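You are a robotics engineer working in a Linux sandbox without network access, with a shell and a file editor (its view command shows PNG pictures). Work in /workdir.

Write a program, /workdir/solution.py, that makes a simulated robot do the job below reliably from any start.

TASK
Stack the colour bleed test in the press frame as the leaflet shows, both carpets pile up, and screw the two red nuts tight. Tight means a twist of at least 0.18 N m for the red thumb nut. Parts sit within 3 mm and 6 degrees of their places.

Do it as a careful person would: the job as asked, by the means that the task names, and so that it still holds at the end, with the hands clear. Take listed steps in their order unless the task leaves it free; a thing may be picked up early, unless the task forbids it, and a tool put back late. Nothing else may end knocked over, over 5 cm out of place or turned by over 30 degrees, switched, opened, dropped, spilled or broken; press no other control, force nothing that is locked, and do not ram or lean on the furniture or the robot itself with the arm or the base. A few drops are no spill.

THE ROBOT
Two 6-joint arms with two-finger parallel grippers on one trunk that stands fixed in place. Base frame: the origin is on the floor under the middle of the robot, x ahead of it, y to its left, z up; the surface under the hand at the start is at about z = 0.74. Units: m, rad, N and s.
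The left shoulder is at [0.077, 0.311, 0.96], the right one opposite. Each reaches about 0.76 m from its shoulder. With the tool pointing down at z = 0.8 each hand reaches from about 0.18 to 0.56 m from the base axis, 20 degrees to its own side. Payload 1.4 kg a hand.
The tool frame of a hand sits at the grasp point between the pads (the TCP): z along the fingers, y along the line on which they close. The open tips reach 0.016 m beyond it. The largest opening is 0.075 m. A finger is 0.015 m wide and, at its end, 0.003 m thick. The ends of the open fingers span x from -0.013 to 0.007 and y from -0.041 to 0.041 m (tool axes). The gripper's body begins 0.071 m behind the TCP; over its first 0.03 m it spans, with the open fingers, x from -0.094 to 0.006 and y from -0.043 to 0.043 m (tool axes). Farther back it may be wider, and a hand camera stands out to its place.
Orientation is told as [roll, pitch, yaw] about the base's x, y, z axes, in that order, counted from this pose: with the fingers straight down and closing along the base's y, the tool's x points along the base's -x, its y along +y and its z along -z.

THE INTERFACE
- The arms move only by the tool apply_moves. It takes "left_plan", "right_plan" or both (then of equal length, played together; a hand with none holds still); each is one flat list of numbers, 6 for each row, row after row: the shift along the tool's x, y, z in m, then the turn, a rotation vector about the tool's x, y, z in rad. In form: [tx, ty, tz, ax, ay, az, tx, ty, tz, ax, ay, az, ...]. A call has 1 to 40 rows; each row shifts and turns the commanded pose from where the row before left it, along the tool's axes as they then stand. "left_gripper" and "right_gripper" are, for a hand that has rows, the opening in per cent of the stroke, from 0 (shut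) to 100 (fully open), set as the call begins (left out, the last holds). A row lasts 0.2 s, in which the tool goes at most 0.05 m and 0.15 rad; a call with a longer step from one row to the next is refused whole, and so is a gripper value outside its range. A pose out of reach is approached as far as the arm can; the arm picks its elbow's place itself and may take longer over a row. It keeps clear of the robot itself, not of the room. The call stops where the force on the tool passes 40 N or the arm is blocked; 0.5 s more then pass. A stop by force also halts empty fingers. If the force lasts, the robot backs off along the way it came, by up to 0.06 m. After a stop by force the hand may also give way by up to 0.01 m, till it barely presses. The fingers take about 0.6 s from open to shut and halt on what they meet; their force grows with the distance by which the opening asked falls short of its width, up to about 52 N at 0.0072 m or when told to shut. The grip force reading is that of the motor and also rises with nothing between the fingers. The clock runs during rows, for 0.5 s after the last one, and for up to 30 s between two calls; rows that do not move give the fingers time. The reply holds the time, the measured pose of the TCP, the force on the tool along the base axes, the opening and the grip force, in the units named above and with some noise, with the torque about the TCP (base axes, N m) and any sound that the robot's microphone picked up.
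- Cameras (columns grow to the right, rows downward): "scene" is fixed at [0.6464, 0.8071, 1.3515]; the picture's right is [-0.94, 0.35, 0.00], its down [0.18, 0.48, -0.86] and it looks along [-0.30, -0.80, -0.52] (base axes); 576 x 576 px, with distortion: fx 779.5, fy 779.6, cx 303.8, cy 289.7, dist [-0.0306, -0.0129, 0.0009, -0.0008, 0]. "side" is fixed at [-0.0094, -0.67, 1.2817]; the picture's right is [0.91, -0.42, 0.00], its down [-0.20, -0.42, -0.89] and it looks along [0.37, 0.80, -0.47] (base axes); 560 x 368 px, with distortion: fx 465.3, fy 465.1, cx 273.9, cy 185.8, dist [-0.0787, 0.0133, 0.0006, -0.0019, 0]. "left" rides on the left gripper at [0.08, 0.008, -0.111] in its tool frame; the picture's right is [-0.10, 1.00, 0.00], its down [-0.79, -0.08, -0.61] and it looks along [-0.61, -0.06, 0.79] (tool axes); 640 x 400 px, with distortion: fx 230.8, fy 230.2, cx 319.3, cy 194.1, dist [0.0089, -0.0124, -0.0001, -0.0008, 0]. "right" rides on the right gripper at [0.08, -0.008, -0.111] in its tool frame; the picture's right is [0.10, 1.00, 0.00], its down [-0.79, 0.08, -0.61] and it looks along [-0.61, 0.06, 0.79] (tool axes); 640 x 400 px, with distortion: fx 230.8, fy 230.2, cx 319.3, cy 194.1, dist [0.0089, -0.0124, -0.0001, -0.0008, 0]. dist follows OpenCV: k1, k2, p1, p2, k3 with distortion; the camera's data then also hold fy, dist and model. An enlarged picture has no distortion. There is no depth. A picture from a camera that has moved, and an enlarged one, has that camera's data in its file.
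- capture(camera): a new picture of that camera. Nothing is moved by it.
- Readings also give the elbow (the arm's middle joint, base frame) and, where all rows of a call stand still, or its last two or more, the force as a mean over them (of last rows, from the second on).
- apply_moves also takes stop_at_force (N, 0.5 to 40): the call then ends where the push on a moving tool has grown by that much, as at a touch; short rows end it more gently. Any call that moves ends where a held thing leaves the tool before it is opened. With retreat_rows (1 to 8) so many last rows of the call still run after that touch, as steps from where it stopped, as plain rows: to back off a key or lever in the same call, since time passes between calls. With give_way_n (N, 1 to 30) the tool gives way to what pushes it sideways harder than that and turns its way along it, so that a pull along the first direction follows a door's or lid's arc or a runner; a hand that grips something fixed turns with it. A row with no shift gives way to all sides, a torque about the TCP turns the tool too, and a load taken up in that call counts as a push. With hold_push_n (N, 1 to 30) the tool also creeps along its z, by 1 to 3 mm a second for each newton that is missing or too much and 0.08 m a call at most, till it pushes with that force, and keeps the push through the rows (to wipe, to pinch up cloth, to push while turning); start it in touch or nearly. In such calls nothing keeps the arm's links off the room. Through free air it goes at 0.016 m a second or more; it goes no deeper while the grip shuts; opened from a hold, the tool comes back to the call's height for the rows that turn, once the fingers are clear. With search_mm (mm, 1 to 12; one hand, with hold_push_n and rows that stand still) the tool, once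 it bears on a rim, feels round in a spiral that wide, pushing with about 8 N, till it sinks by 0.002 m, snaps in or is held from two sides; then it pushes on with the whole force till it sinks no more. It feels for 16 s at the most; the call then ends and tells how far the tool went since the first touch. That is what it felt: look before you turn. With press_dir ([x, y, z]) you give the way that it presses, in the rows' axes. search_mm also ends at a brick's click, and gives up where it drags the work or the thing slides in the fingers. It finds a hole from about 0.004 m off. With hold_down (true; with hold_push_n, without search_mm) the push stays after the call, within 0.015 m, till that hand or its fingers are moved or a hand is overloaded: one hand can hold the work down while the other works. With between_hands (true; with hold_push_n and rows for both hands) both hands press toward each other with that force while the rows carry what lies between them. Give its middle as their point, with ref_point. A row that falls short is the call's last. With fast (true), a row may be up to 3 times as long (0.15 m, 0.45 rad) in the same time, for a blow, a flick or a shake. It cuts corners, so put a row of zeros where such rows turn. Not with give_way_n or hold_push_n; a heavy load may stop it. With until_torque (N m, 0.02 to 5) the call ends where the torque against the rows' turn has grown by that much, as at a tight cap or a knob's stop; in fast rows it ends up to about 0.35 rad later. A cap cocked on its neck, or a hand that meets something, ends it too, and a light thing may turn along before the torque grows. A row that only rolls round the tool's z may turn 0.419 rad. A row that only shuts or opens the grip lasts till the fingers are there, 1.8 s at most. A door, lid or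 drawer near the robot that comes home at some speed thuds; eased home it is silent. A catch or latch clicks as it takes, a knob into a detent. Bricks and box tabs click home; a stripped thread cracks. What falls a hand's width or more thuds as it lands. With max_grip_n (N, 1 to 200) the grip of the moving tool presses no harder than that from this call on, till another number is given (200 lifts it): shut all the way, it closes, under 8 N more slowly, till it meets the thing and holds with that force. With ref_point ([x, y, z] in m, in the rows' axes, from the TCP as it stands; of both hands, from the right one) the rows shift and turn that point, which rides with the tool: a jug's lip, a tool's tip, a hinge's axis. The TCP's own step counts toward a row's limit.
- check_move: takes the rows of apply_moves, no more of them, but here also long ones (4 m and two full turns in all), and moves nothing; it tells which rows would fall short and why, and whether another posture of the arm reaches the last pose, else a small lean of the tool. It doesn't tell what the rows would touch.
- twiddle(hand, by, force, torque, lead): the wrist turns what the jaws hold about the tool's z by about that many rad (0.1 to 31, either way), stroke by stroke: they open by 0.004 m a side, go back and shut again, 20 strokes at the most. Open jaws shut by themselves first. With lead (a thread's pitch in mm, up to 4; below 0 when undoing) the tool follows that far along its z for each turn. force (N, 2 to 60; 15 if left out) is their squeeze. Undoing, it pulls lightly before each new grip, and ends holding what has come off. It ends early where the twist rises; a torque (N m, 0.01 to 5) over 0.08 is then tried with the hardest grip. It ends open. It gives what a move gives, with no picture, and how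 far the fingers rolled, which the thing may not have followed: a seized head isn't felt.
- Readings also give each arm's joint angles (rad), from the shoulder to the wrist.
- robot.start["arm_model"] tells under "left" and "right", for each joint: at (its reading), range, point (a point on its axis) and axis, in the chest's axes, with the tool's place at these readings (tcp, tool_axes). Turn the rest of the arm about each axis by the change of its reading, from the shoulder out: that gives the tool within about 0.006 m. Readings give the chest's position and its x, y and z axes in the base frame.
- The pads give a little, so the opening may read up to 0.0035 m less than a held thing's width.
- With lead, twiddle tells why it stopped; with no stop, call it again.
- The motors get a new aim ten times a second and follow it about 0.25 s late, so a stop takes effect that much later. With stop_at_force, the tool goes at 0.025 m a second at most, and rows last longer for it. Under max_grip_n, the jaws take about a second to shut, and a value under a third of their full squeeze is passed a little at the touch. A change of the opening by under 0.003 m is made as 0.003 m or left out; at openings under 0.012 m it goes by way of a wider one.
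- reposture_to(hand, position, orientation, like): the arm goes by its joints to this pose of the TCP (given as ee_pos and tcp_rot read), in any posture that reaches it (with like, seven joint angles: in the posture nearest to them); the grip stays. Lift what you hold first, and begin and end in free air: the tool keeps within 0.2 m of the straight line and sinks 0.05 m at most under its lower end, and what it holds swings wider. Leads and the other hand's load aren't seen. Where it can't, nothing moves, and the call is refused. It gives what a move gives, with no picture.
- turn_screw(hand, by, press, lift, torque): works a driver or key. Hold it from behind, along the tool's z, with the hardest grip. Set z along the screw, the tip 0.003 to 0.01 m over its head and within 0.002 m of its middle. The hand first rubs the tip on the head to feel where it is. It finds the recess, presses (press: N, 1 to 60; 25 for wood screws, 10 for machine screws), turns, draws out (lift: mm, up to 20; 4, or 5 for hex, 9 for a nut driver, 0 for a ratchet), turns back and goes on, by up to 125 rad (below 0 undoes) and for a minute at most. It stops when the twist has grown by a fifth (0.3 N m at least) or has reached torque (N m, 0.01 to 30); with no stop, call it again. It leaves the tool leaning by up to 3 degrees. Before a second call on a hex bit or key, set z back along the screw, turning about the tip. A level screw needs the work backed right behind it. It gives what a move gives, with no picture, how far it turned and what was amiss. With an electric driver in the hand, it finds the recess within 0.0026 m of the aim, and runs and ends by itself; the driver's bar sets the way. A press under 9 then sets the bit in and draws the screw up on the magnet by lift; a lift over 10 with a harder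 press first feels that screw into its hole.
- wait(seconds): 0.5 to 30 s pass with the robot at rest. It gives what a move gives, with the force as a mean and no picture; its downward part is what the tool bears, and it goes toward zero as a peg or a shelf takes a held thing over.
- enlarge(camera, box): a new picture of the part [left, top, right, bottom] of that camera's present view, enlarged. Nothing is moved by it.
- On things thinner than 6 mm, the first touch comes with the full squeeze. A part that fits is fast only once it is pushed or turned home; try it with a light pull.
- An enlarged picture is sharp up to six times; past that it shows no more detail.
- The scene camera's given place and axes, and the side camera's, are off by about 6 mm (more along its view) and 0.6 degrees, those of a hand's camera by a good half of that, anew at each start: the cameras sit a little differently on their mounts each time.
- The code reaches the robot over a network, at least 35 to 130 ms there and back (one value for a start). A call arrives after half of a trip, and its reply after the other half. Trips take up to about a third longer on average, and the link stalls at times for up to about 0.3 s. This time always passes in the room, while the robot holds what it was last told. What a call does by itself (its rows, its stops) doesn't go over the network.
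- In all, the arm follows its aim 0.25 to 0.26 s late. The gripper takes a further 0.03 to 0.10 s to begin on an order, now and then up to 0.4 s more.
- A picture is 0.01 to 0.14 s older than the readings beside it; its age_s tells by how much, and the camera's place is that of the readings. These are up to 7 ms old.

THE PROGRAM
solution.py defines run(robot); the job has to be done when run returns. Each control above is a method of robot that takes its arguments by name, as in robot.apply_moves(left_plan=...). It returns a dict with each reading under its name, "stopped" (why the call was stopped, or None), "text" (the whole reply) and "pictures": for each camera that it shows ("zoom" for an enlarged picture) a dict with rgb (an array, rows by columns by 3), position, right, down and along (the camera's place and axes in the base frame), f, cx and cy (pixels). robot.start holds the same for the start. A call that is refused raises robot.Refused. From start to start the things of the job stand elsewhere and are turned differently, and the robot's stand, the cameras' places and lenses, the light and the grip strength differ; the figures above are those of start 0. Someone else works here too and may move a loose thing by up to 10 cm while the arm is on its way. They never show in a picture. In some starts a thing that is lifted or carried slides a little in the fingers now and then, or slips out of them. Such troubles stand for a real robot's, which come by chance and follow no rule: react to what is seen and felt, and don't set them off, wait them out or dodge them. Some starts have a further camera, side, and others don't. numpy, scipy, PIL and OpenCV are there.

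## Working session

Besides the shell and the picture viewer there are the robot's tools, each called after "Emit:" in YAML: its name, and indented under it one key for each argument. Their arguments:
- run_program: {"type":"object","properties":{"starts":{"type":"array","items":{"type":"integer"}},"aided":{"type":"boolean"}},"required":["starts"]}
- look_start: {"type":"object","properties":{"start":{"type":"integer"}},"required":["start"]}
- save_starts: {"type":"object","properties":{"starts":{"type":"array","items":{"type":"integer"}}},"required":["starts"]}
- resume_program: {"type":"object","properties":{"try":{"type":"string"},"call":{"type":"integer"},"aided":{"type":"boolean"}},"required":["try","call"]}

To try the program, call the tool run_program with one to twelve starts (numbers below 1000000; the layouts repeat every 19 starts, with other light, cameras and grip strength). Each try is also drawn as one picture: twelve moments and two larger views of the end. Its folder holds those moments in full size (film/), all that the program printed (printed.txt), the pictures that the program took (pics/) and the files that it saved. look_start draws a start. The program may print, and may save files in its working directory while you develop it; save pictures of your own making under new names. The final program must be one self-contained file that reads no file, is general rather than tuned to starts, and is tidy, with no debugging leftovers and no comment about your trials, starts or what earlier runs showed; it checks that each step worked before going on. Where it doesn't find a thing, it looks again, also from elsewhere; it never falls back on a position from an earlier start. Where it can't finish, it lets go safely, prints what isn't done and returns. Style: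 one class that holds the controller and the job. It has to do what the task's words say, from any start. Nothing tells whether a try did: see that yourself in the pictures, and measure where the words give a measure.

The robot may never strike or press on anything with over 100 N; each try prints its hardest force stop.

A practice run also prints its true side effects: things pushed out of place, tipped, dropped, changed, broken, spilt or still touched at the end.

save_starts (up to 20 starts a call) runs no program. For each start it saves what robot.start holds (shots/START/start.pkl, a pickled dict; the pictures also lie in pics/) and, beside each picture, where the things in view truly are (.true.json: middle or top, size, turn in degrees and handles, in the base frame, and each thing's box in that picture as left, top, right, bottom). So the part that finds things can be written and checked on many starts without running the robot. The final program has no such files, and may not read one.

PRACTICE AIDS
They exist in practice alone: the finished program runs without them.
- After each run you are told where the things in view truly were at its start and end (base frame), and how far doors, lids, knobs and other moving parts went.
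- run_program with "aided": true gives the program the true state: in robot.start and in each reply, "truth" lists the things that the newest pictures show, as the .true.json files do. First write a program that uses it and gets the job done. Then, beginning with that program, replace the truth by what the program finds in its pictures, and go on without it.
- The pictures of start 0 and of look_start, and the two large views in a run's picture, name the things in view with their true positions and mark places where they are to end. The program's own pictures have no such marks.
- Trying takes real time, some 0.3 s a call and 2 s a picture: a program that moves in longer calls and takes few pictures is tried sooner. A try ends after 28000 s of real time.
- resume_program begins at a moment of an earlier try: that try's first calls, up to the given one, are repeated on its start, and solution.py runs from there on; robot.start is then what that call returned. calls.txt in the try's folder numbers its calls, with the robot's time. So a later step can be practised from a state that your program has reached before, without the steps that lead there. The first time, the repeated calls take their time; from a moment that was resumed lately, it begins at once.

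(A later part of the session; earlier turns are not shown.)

```bash
cd /workdir && cat core.py
```

```text
"""Stacks the colour bleed test in its press frame and tightens the two thumb nuts.

The arms' readings are some degrees off, so each arm is calibrated on the press frame with its own
hand camera, and every grasp and placement is steered by fitting shape models to fresh pictures.
"""
from contextlib import suppress
from functools import lru_cache
from types import SimpleNamespace

import cv2
import numpy as np
from scipy.ndimage import maximum_filter1d
from scipy.spatial import ConvexHull
from scipy.spatial.transform import Rotation

# ---------------------------------------------------------------------------------------- geometry

UP = np.array([0.0, 0.0, 1.0])
POINTING_DOWN = np.diag([-1.0, 1.0, -1.0])


def rotation(vector):
    vector = np.asarray(vector, float)
    return Rotation.from_rotvec(vector.reshape(-1, 3)).as_matrix().reshape(vector.shape + (3,))


def rotation_vector(matrix):
    return Rotation.from_matrix(matrix.reshape(-1, 3, 3)).as_rotvec().reshape(matrix.shape[:-1])


def pose(place=(0, 0, 0), axes=np.eye(3)):
    place = np.asarray(place, float)
    result = np.zeros(np.broadcast_shapes(place.shape[:-1], axes.shape[:-2]) + (4, 4))
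    result[..., :3, :3], result[..., :3, 3], result[..., 3, 3] = axes, place, 1
    return result


def turn(axis, angle):
    """Pose that turns about the x (0), y (1) or z (2) axis."""
    return pose(axes=rotation(np.multiply.outer(angle, np.eye(3)[axis])))


def inverse(frame):
    axes = np.swapaxes(frame[..., :3, :3], -1, -2)
    return pose(-(axes @ frame[..., :3, 3:])[..., 0], axes)


def carry(frame, points):
    return points @ np.swapaxes(frame[..., :3, :3], -1, -2) + frame[..., None, :3, 3]


def raised(frame, height):
    return pose(np.multiply.outer(height, UP)) @ frame


def nudged(frame, step):
    return pose(frame[:3, 3] + step[:3], rotation(step[3:]) @ frame[:3, :3])


def offset(frame, origin):
    """Shift and turn, in base axes, that lead from origin to frame."""
    turned = frame[..., :3, :3] @ np.swapaxes(origin[..., :3, :3], -1, -2)
    return np.concatenate([frame[..., :3, 3] - origin[..., :3, 3], rotation_vector(turned)], -1)


def heading(frame):
    return np.arctan2(frame[1, 0], frame[0, 0])


def lean(frame):
    return np.arccos(np.clip(frame[2, 2], -1, 1))


def levelled(frame, height):
    return pose([*frame[:2, 3], height]) @ turn(2, heading(frame))


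def points_of(shape):
    return np.vstack([part.points for part in shape])


def box_around(points, margin):
    low, high = points.min(0) - margin, points.max(0) + margin
    return np.array([(x, y, z) for x in (low[0], high[0]) for y in (low[1], high[1]) for z in (low[2], high[2])])


def hand_pose(place, yaw, tilt=0.0):
    """Fingers down, turned by yaw; tilt leans the wrist over to the camera's side."""
    return pose(place) @ turn(2, yaw) @ pose(axes=POINTING_DOWN) @ turn(1, -np.asarray(tilt))


def camera_pose(picture):
    axes = np.array([picture['right'], picture['down'], picture['along']]).T
    return pose(picture['position'], Rotation.from_matrix(axes).as_matrix())


# -------------------------------------------------------------------------------------- kinematics

def arm_chain(model, chest, side):
    """An arm's joint axes and its tool, with all joints at zero."""
    used = [i for i, (low, high) in enumerate(model['range']) if high > low]
    axes = np.array(model['axis'])[used]
    arm = SimpleNamespace(
        side=side, limits=np.array(model['range'])[used], points=np.array(model['point'])[used] + chest,
        axes=axes / np.linalg.norm(axes, axis=1)[:, None],
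        tool=pose(np.add(model['tcp'], chest), Rotation.from_matrix(np.array(model['tool_axes']).T).as_matrix()))
    arm.tool, arm.points, arm.axes = forward(arm, -np.array(model['at'])[used])
    return arm


def forward(arm, joints):
    """Tool pose, joint points and joint axes at these joint angles."""
    chain, points, axes = pose(np.zeros(joints.shape[:-1] + (3,))), [], []
    for i in range(6):
        points.append(carry(chain, arm.points[i][None])[..., 0, :])
        axes.append(chain[..., :3, :3] @ arm.axes[i])
        turned = rotation(joints[..., i, None] * arm.axes[i])
        chain = chain @ pose(arm.points[i] - turned @ arm.points[i], turned)
    return chain @ arm.tool, np.stack(points, -2), np.stack(axes, -2)


def backward(arm, tool):
    """Joint angles, elbow up, for a tool pose. Out of reach the elbow comes out straight."""
    base, shoulder, elbow, wrist, swivel, roll = arm.points
    upper, fore = elbow[2] - shoulder[2], np.hypot(*(wrist - elbow)[[0, 2]])
    x, z = tool[..., :3, 0], tool[..., :3, 2]
    centre = (tool[..., :3, 3] - abs(arm.tool[1, 3] - base[1]) * z - (arm.tool[0, 3] - roll[0]) * x
              - [base[0], base[1], shoulder[2]])
    azimuth = np.arctan2(centre[..., 1], centre[..., 0])
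    across = np.stack([-np.sin(azimuth), np.cos(azimuth), 0 * azimuth], -1)
    pitch = np.arctan2((z * np.cross(across, UP)).sum(-1), z[..., 2]) % (2 * np.pi)
    out = np.hypot(centre[..., 0], centre[..., 1]) - (shoulder[0] - base[0]) - (swivel[2] - wrist[2]) * np.sin(pitch)
    high = centre[..., 2] - (swivel[2] - wrist[2]) * np.cos(pitch)
    bend = np.arccos(np.clip((out ** 2 + high ** 2 - upper ** 2 - fore ** 2) / (2 * upper * fore), -1, 1))
    second = np.arctan2(out, high) - np.arctan2(fore * np.sin(bend), upper + fore * np.cos(bend))
    third = bend + np.arctan2(elbow[0] - wrist[0], wrist[2] - elbow[2])
    hinge = np.cross(across, z)
    twist = np.arctan2((np.cross(x, hinge) * z).sum(-1), (x * hinge).sum(-1))
    swing = np.arcsin(np.clip((z * across).sum(-1), -1, 1))
    return np.stack([-arm.side * azimuth, second, third, pitch - second - third,
                     np.pi / 2 + arm.side * swing, arm.side * twist], -1)


def joints_for(arm, tool):
    joints = backward(arm, tool)
    return 2 * joints - backward(arm, forward(arm, joints)[0])


def within_reach(arm, joints, margin=0.06):
    return (((joints > arm.limits[:, 0] + margin) & (joints < arm.limits[:, 1] - margin)).all(-1)
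            & (joints[..., 2] > 0.42 + margin) & (joints[..., 2] < 2.6))


def paced(arm, knots, speed):
    """Joint angles, one set a row, along straight legs between knots, with a soft start and end."""
    fine = np.vstack([knots[:1]] + [np.linspace(a, b, 9)[1:] for a, b in zip(knots, knots[1:])])
    tools = forward(arm, fine)[0]
    steps = offset(tools[1:], tools[:-1])
    lengths = np.maximum(np.linalg.norm(steps[:, :3], axis=1) / speed, np.linalg.norm(steps[:, 3:], axis=1) / 0.125)
    along = np.r_[0, np.cumsum(lengths + 1e-9)]
    count = int(np.ceil(along[-1])) + 2 * (along[-1] > 2)
    pace = np.minimum(np.minimum(np.arange(count) + 1, count - np.arange(count)) / 3, 1)
    marks = np.cumsum(pace) / pace.sum() * along[-1]
    return np.stack([np.interp(marks, along, column) for column in fine.T], 1)


def gravity_torques(arm, joints, payload):
    tool, points, axes = forward(arm, joints)
    masses = [(1.2, points[..., 2, :], 2), (1.0, points[..., 3, :], 3),
              (1.1, carry(tool, np.array([[-0.04, 0, -0.13]]))[..., 0, :], 6), (payload, tool[..., :3, 3], 6)]
    torques = np.zeros(joints.shape)
    for mass, place, borne_by in masses:
        levers = (np.cross(UP, place[..., None, :] - points) * axes).sum(-1)
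        torques[..., :borne_by] += (9.81 * np.asarray(mass)[..., None] * levers)[..., :borne_by]
    return torques


MIDDLE_POSTURE = np.array([0.4, 0.7, 1.3, 0.8, 1.5, 0.0])


def corrected(arm, errors, joints, ways, payload):
    """The true tool pose, given the joints' zeros, gains, flex and backlash, and the gripper's and arm's seats."""
    zeros, gains, flex, backlash, seat, foot = np.split(errors, 6, -1)
    true_joints = (joints + zeros + gains * (joints - MIDDLE_POSTURE) + flex * gravity_torques(arm, joints, payload)
                   - backlash * ways)
    foot = pose(arm.points[0] + foot[..., :3], rotation(foot[..., 3:])) @ pose(-arm.points[0])
    return foot @ forward(arm, true_joints)[0] @ pose(seat[..., :3], rotation(seat[..., 3:]))


# ------------------------------------------------------------------------------------------ shapes

NOTHING, DARK, METAL, RED, BLUE, AMBER, FELT, PLAIN, HAND = range(9)


def solid(corners, material, weight=1.0, spacing=0.003, above=-1.0):
    """A convex solid: its planes, and samples of those edges that lie higher than `above`."""
    corners = np.array(corners, float)
    hull = ConvexHull(corners)
    normals, samples = hull.equations[:, :3], [np.zeros((0, 13))]
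    for i, triangle in enumerate(hull.simplices):
        for k, j in enumerate(hull.neighbors[i]):
            if j > i and normals[i] @ normals[j] < 1 - 1e-6:
                a, b = corners[np.delete(triangle, k)]
                length = np.linalg.norm(b - a)
                count = max(1, round(length / spacing))
                shared = np.r_[(b - a) / length, normals[i], normals[j], weight * min(1, 2 * length / count / spacing)]
                samples.append(np.c_[a + np.outer((np.arange(count) + 0.5) / count, b - a), np.tile(shared, (count, 1))])
    samples = np.vstack(samples)
    return SimpleNamespace(points=np.vstack([corners[::1 + len(corners) // 32], samples[::1 + len(samples) // 120, :3]]),
                           planes=np.unique(hull.equations.round(6), axis=0), material=material,
                           edges=samples[(samples[:, 2] > above) & (samples[:, 12] > 0)])


def block(xs, ys, zs, material, **options):
    return solid([(x, y, z) for x in xs for y in ys for z in zs], material, **options)


def slab(half_width, half_length, zs, material, x=0.0, **options):
    return block((x - half_width, x + half_width), (-half_length, half_length), zs, material, **options)


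def drum(radii, zs, material, y=0.0, sides=32, **options):
    """A round solid with one radius, or with a radius for each height."""
    angles = np.arange(sides) * 2 * np.pi / sides
    return solid([(r * np.cos(a), y + r * np.sin(a), z) for r, z in np.broadcast(radii, zs) for a in angles], material, **options)


PLATE_TOP, GUIDE_TOP, THREAD_TOP, STUD_TOP, STUD_Y = 0.015, 0.051, 0.070, 0.086, 0.072
BAR_THICKNESS, BAR_TOP = 0.01, 0.062
TIP = 0.016
OPENING = 0.075


def frame_shape():
    shape, floor = [slab(0.0415, 0.0893, (0, 0.0145), METAL, spacing=0.005, above=0.0144)], 0.0157
    for end in (1, -1):
        shape.append(block((-0.0267, 0.0267), (end * 0.0512, end * 0.0548), (floor, GUIDE_TOP), DARK))
        for side in (1, -1):
            shape.append(block((side * 0.0233, side * 0.0267), (end * 0.0374, end * 0.0548), (floor, GUIDE_TOP), DARK))
        shape.append(drum((0.0039, 0.0039, 0.003), (floor, 0.0845, STUD_TOP), METAL, end * STUD_Y, sides=20, weight=0.7))
    return shape


def carpet_shape(colour):
    return [slab(0.021, 0.0487, (0.0035, 0.0083), colour, spacing=0.002), slab(0.022, 0.05, (0, 0.003), PLAIN, weight=0)]


def plate_shape():
    return [slab(0.0218, 0.0496, (0.0006, 0.0059), AMBER, spacing=0.002)]


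def felt_shape(width=0.044):
    return [slab(width / 2, 0.05, (0, 0.0057), FELT, spacing=0.002)]


def bar_shape():
    top = BAR_THICKNESS - 0.0001
    return [slab(0.0219, 0.0879, (0.0006, top), METAL), drum(0.005, (top, 0.0272), METAL, sides=20, weight=0.4)] + [
        drum(0.0048, (top - 1e-4, top + 5e-5), DARK, end * STUD_Y, sides=20, weight=2, above=top) for end in (1, -1)]


def load_shape():
    return [drum(0.0248, (0.0008, 0.0402), DARK, sides=64), drum(0.008, (0.0402, 0.0512), DARK),
            drum(0.0117, (0.0512, 0.0616), DARK)]


def nut_shape():
    return [drum(0.0138, (0.008, 0.0198), RED, sides=48, spacing=0.0015), drum(0.0084, (0.0007, 0.008), RED),
            drum(0.0044, (0.0197, 0.01985), DARK, sides=24, weight=0.5, above=0.0198, spacing=0.0015)]


FINGER = [(0.0, -0.004, 0.0, 0.00285), (0.025, -0.026, 0.00035, 0.0075), (0.072, -0.064, 0.003, 0.027)]


def finger_shape(opening, material, margin=0.0, cut=0.0, **options):
    """Both fingers, cut short by some length. FINGER lists height over the tip, back edge, inner face and outer face."""
    shape = []
    for side in (1, -1):
        rings = [[(x, side * (y + opening / 2), TIP - max(height, cut) + margin) for x in (0.006 + margin, back - margin)
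                  for y in (inner - margin, outer + margin)] for height, back, inner, outer in FINGER]
        shape += [solid(low + high, material, **options) for low, high in zip(rings, rings[1:])]
    return shape


@lru_cache(maxsize=64)
def hand_shape(opening, margin=0.0, cut=0.0):
    return finger_shape(opening, HAND, margin, cut, spacing=0.004) + [
        slab(0.035 + margin, opening / 2 + 0.026, (-0.072, -0.056), HAND, x=-0.029, spacing=0.008),
        slab(0.05 + margin, 0.044, (-0.2, -0.071), HAND, x=-0.044, spacing=0.015),
        block((0, 0.097), (-0.021, 0.021), (-0.128, -0.098), HAND, spacing=0.008)]


def finger_tips(opening):
    return np.array([(x, y, TIP) for x in (0.006, FINGER[0][1]) for y in (opening / 2, -opening / 2)])


def distance(shape, points):
    return np.min([(points @ part.planes[:, :3].T + part.planes[:, 3]).max(-1).min(-1) for part in shape], 0)


def clearance(shape, places, scene, most=0.05):
    """The least gap between a shape at each of some poses and a scene of (shape, pose) pairs."""
    gaps, own = np.full(len(places), most), points_of(shape)
    for other, place in scene:
        relative, theirs = inverse(place) @ places, points_of(other)
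        moved = carry(relative, own)
        near = ((moved.max(1) > theirs.min(0) - most) & (moved.min(1) < theirs.max(0) + most)).all(1)
        if near.any():
            gaps[near] = np.min([gaps[near], distance(other, moved[near]),
                                 distance(shape, carry(inverse(relative[near]), theirs))], 0)
    return gaps


# ------------------------------------------------------------------------------------------ vision

EDGE_SIGNS = {AMBER: (0, 0, -1), BLUE: (0, 0, 1), RED: (0, 1, 0), DARK: (-1, 0, 0)}


def prepared(picture, camera, blinds):
    """An undistorted picture in channels of brightness, redness and blueness, with its camera and the robot's parts."""
    lens = np.array([[picture['f'], 0, picture['cx']], [0, picture.get('fy', picture['f']), picture['cy']], [0, 0, 1]])
    rgb = np.ascontiguousarray(picture['rgb'])
    if picture.get('dist') is not None:
        rgb = cv2.undistort(rgb, lens, np.array(picture['dist'], float))
    red, green, blue = cv2.split(cv2.GaussianBlur(rgb.astype(np.float32), (0, 0), 0.8))
    total = red + green + blue + 30
    channels = cv2.merge([total / 3, 2 * (red - green) / total, 3 * (blue - (red + green) / 2) / total])
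    tints = cv2.merge([np.log(total / 3), np.log((red + 8) / (green + 8)), np.log((blue + 8) / (green + 8))])
    return SimpleNamespace(rgb=rgb, channels=channels, tints=tints, focal=lens[[0, 1], [0, 1]], centre=lens[:2, 2],
                           camera=camera, blinds=blinds)


def pixels(view, points):
    local = carry(inverse(view.camera), points)
    return local[:, :2] / np.maximum(local[:, 2:], 1e-3) * view.focal + view.centre, local[:, 2]


def inside(view, spots, border=3):
    return ((spots > border) & (spots < np.array(view.rgb.shape[1::-1]) - 1 - border)).all(-1)


def sample(image, spots):
    spots = spots.astype(np.float32)
    return cv2.remap(image, spots[..., 0], spots[..., 1], cv2.INTER_LINEAR, borderMode=cv2.BORDER_REPLICATE)


def cast(view, scene, spots):
    """Depth, material and surface normal met at each pixel, in a scene of (shape, pose) pairs."""
    rays = np.c_[(spots - view.centre) / view.focal, np.ones(len(spots))] @ view.camera[:3, :3].T
    depth, material, normal = np.full(len(rays), np.inf), np.zeros(len(rays), int), np.zeros((len(rays), 3))
    for shape, place in scene:
        eye, local = carry(inverse(place), view.camera[None, :3, 3])[0], rays @ place[:3, :3]
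        for part in shape:
            rate = local @ part.planes[:, :3].T + 1e-12
            crossing = -(part.planes @ np.r_[eye, 1]) / rate
            entries = np.where(rate < 0, crossing, -np.inf)
            entry = entries.max(1)
            hit = (entry > 0) & (entry < depth) & (entry < np.where(rate < 0, np.inf, crossing).min(1))
            depth[hit], material[hit] = entry[hit], part.material
            normal[hit] = part.planes[entries[hit].argmax(1), :3]
    return depth, material, normal


def outline(view, shape, place, others):
    """The edge points of a shape that the view should show, and how they move with the shape's pose."""
    edges = np.vstack([part.edges for part in shape])
    to_eye = carry(inverse(place), view.camera[None, :3, 3]) - edges[:, :3]
    first, second = (to_eye * edges[:, 6:9]).sum(1) > 0, (to_eye * edges[:, 9:12]).sum(1) > 0
    edges = edges[(first != second) | (first & ((edges[:, 6:9] * edges[:, 9:12]).sum(1) < 0.8))]
    points = carry(place, edges[:, :3])
    spots, depth = pixels(view, points)
    along = pixels(view, points + 1e-4 * edges[:, 3:6] @ place[:3, :3].T)[0] - spots
    length = np.linalg.norm(along, axis=1) + 1e-9
    normals = np.c_[-along[:, 1], along[:, 0]] / length[:, None]
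    weights = edges[:, 12] * np.clip(length * depth / (1e-4 * view.focal[0]), 0, 1)
    scene = [(shape, place)] + others + view.blinds
    met, material, face = (a.reshape((3, len(spots)) + a.shape[1:]) for a in cast(
        view, scene, np.vstack([spots - 1.5 * normals, spots + 1.5 * normals, spots])))
    creased = ((face[0] * face[1]).sum(1) < 0.8) & np.isin(material[0], (METAL, FELT))
    keep = (inside(view, spots) & (depth > 0.02) & (met[2] > depth - 0.001) & (material != HAND).all(0)
            & ((material[0] != material[1]) | creased))
    slope = np.c_[normals * view.focal, -(normals * (spots - view.centre)).sum(1)] / depth[:, None]
    slope = slope @ view.camera[:3, :3].T
    return SimpleNamespace(view=view, spots=spots[keep], normals=normals[keep], sides=material[:2, keep],
                           weights=weights[keep], slopes=np.c_[slope, np.cross(points - place[:3, 3], slope)][keep])


def outlines(views, shape, place, others):
    """The outlines in those views that show a shape, with all their points' slopes and weights."""
    lines = [line for line in (outline(view, shape, place, others) for view in views) if len(line.spots) >= 10]
    return (lines, np.vstack([np.zeros((0, 6))] + [line.slopes for line in lines]),
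            np.concatenate([[]] + [line.weights + 1e-9 for line in lines]))


def edge_strengths(line, reach):
    """How much each pixel across each outline point looks like the expected edge."""
    steps = np.arange(-reach - 1, reach + 2)[None, :, None] * line.normals[:, None]
    along = line.normals[:, ::-1] * [1, -1]
    strips = sum(sample(line.view.channels, (line.spots + k * along)[:, None] + steps) for k in (-2, 0, 2)) / 3
    change = strips[:, 2:] - strips[:, :-2]
    change[..., 0] *= 1.7 / (cv2.blur(strips[..., 0], (15, 1))[:, 1:-1] + 10)
    strengths = np.linalg.norm(change, axis=2)
    for material, sign in EDGE_SIGNS.items():
        for side, way in zip(line.sides, (-1, 1)):
            strengths[side == material] = np.maximum(0, way * change[side == material] @ np.array(sign, np.float32))
    return strengths


def edge_candidates(strengths):
    """Offsets and merits of the four clearest edges across each outline point."""
    middle = strengths[:, 1:-1]
    peaks = np.where((middle > strengths[:, :-2]) & (middle >= strengths[:, 2:]), middle, 0)
    rows, best = np.arange(len(peaks))[:, None], np.argsort(-peaks, 1)[:, :4]
    before, at, after = (strengths[rows, best + k] for k in range(3))
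    shift = np.clip(0.5 * (before - after) / np.minimum(before - 2 * at + after, -1e-9), -0.5, 0.5)
    height = peaks[rows, best]
    merit = (height / (height + 0.05)) ** 2 * np.sqrt(height / (height[:, :1] + 1e-9))
    return best + 1 + shift - strengths.shape[1] // 2, merit


def spread(shift, turned, axes=np.eye(3)):
    """Square root of a pose's covariance, from its deviations along and about some axes."""
    result = np.zeros((6, 6))
    result[:3, :3], result[3:, 3:] = axes * shift, axes * turned
    return result


def hunt(views, shape, place, others, doubt):
    """The pose, among many drawn from the doubt about it, whose outline lies best on edges."""
    lines, slopes, weights = outlines(views, shape, place, others)
    if not lines:
        return place
    pick, random = slice(None, None, 1 + len(weights) // 300), np.random.default_rng(0)
    slopes = slopes[pick] @ doubt
    reach = int(np.clip(3 * np.linalg.norm(slopes, axis=1).max(), 5, 150))
    strengths = np.vstack([edge_strengths(line, reach) for line in lines])[pick]
    strengths = strengths / (strengths + 0.15)
    best = np.zeros((1, 6))
    for width, keep in zip(np.geomspace(1.1, 0.06, 6), (100, 60, 40, 20, 10, 1)):
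        tries = np.vstack([best, best[random.integers(len(best), size=3000)] + random.normal(0, width, (3000, 6))])
        slack = 1 + 2 * int(width * reach / 15)
        widened = cv2.blur(maximum_filter1d(strengths, slack, axis=1), (slack + 2, 1))
        found = np.take_along_axis(widened, np.clip((slopes @ tries.T).round().astype(int) + reach, 0, 2 * reach), 1)
        best = tries[np.argsort(0.003 * (tries ** 2).sum(1) - np.average(found, 0, weights[pick]))[:keep]]
    return nudged(place, doubt @ best[0])


def fit(views, shape, guess, others, doubt):
    """Fits a shape's pose to some views. The score is the share of its outline found on edges."""
    place = hunt(views, shape, guess, others, doubt)
    if np.linalg.norm(offset(place, guess) * [1, 1, 1, 0.05, 0.05, 0.05]) > 0.004:
        place = hunt(views, shape, place, others, doubt / 3)
    prior = np.linalg.inv(doubt @ doubt.T)
    for reach in (7, 4, 2.5):
        lines, slopes, weights = outlines(views, shape, place, others)
        if not lines:
            return SimpleNamespace(pose=guess, score=0.0, count=0)
        offsets, merits = edge_candidates(np.vstack([edge_strengths(line, int(1.5 * reach) + 2) for line in lines]))
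        step, drift = np.zeros(6), offset(place, guess)
        for width in np.geomspace(0.7 * reach, 0.35 * reach, 6):
            odds = merits * np.exp(-0.5 * ((offsets - (slopes @ step)[:, None]) / width) ** 2)
            support = odds.sum(1) / (odds.sum(1) + 0.1)
            aims = (odds * offsets).sum(1) / (odds.sum(1) + 1e-12)
            pull = slopes.T * weights * support * 0.2 / width ** 2
            information = pull @ slopes
            step = np.linalg.solve(information + prior, pull @ aims - prior @ drift)
        place = nudged(place, step)
    return SimpleNamespace(pose=place, score=np.average(support, weights=weights), count=len(weights), information=information)


def best_of(fits, enough=1.0):
    """The best of some fits, or the first that is good enough."""
    best = SimpleNamespace(score=-1.0)
    for found in fits:
        best = max(best, found, key=lambda item: item.score)
        if best.score > enough:
            break
    return best


GRID_STEP = 0.003
GRID = np.stack(np.meshgrid(np.arange(0.13, 0.8, GRID_STEP), np.arange(-0.48, 0.48, GRID_STEP), indexing='ij'), -1)


def top_view(view, height):
    """A view's tints on a level grid at some height, and where on the grid they can be seen."""
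    spots, depth = pixels(view, np.c_[GRID.reshape(-1, 2), np.full(GRID[..., 0].size, height)])
    spots, depth = spots.reshape(GRID.shape), depth.reshape(GRID.shape[:2])
    if not hasattr(view, 'free'):
        coarse = np.stack(np.meshgrid(*(np.arange(2, size, 4) for size in view.rgb.shape[1::-1])), -1)
        hidden = cast(view, view.blinds, coarse.reshape(-1, 2))[1].reshape(coarse.shape[:2]) == HAND
        view.free = cv2.resize(1 - cv2.dilate(hidden.astype(np.float32), None, iterations=2), view.rgb.shape[1::-1])
    return sample(view.tints, spots), inside(view, spots) & (depth > 0.02) & (sample(view.free, spots) > 0.9)


def likeness(tints, colour):
    return np.exp(-0.5 * (((tints - colour[0]) / colour[1]) ** 2).sum(-1) ** 2 / 4)


def shows(views, kind, place):
    """Whether some view shows a kind's colour where the top of a thing of that kind would be."""
    points = carry(place, np.c_[kind.probes[0], np.full(len(kind.probes[0]), kind.top)])
    return any(likeness(sample(view.tints, pixels(view, points)[0][None]) - view.table, kind.colour).mean() > 0.4
               for view in views if inside(view, pixels(view, points)[0]).all())


def oblong_probes(half_width, half_length):
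    """Probe points within an oblong, and in a group outside each of its sides."""
    marks = np.linspace(-1, 1, 5)
    inner = [(x * (half_width - 0.005), y * (half_length - 0.006)) for x in marks[::2] for y in marks]
    outer = [[(side * (half_width + 0.007), 0.8 * half_length * mark) for mark in marks] for side in (1, -1)] + [
        [(0.7 * half_width * mark, side * (half_length + 0.007)) for mark in marks] for side in (1, -1)]
    return np.array(inner), np.array(outer), np.radians(np.arange(-90, 90, 4))


def ring_probes(inner_radius, outer_radius):
    ring = np.stack([np.cos(np.arange(16) * np.pi / 8), np.sin(np.arange(16) * np.pi / 8)], 1)
    return ring * inner_radius, ring[None] * outer_radius, np.zeros(1)


def candidates(views, kind, foot, count=4):
    """The places where the views, laid over each other, best show a kind of thing standing at some height."""
    total, weight = np.zeros(GRID.shape[:2]), np.full(GRID.shape[:2], 1e-6)
    for view in views:
        tints, seen = top_view(view, foot + kind.top)
        share = seen / (((GRID - view.camera[:2, 3]) ** 2).sum(-1) + 0.05) ** 2
        total, weight = total + share * likeness(tints - view.table, kind.colour), weight + share
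    merged = np.where(weight > 1e-3, total / weight, 0.3).astype(np.float32)
    cells = np.argwhere(cv2.blur(merged * (weight > 1e-3), (7, 7)) > 0.35)[:, ::-1]
    cells = cells[::1 + len(cells) // 30000]
    if not len(cells):
        return []
    inner, outer, yaws = kind.probes
    scores = []
    for yaw in yaws:
        values = [sample(merged, cells[:, None] + (points @ turn(2, yaw)[:2, :2].T)[:, ::-1] / GRID_STEP).mean(1)
                  for points in [inner, *outer]]
        scores.append(values[0] - 0.5 * np.max(values[1:], 0) - 0.5 * np.mean(values[1:], 0))
    places, best, found = GRID[cells[:, 1], cells[:, 0]], np.max(scores, 0), []
    while len(found) < count and best.max() > 0.25:
        i = best.argmax()
        found.append((best[i], pose([*places[i], foot]) @ turn(2, yaws[np.argmax(scores, 0)[i]])))
        best = np.where(np.linalg.norm(places - places[i], axis=1) < 0.027, 0, best)
    return found
```

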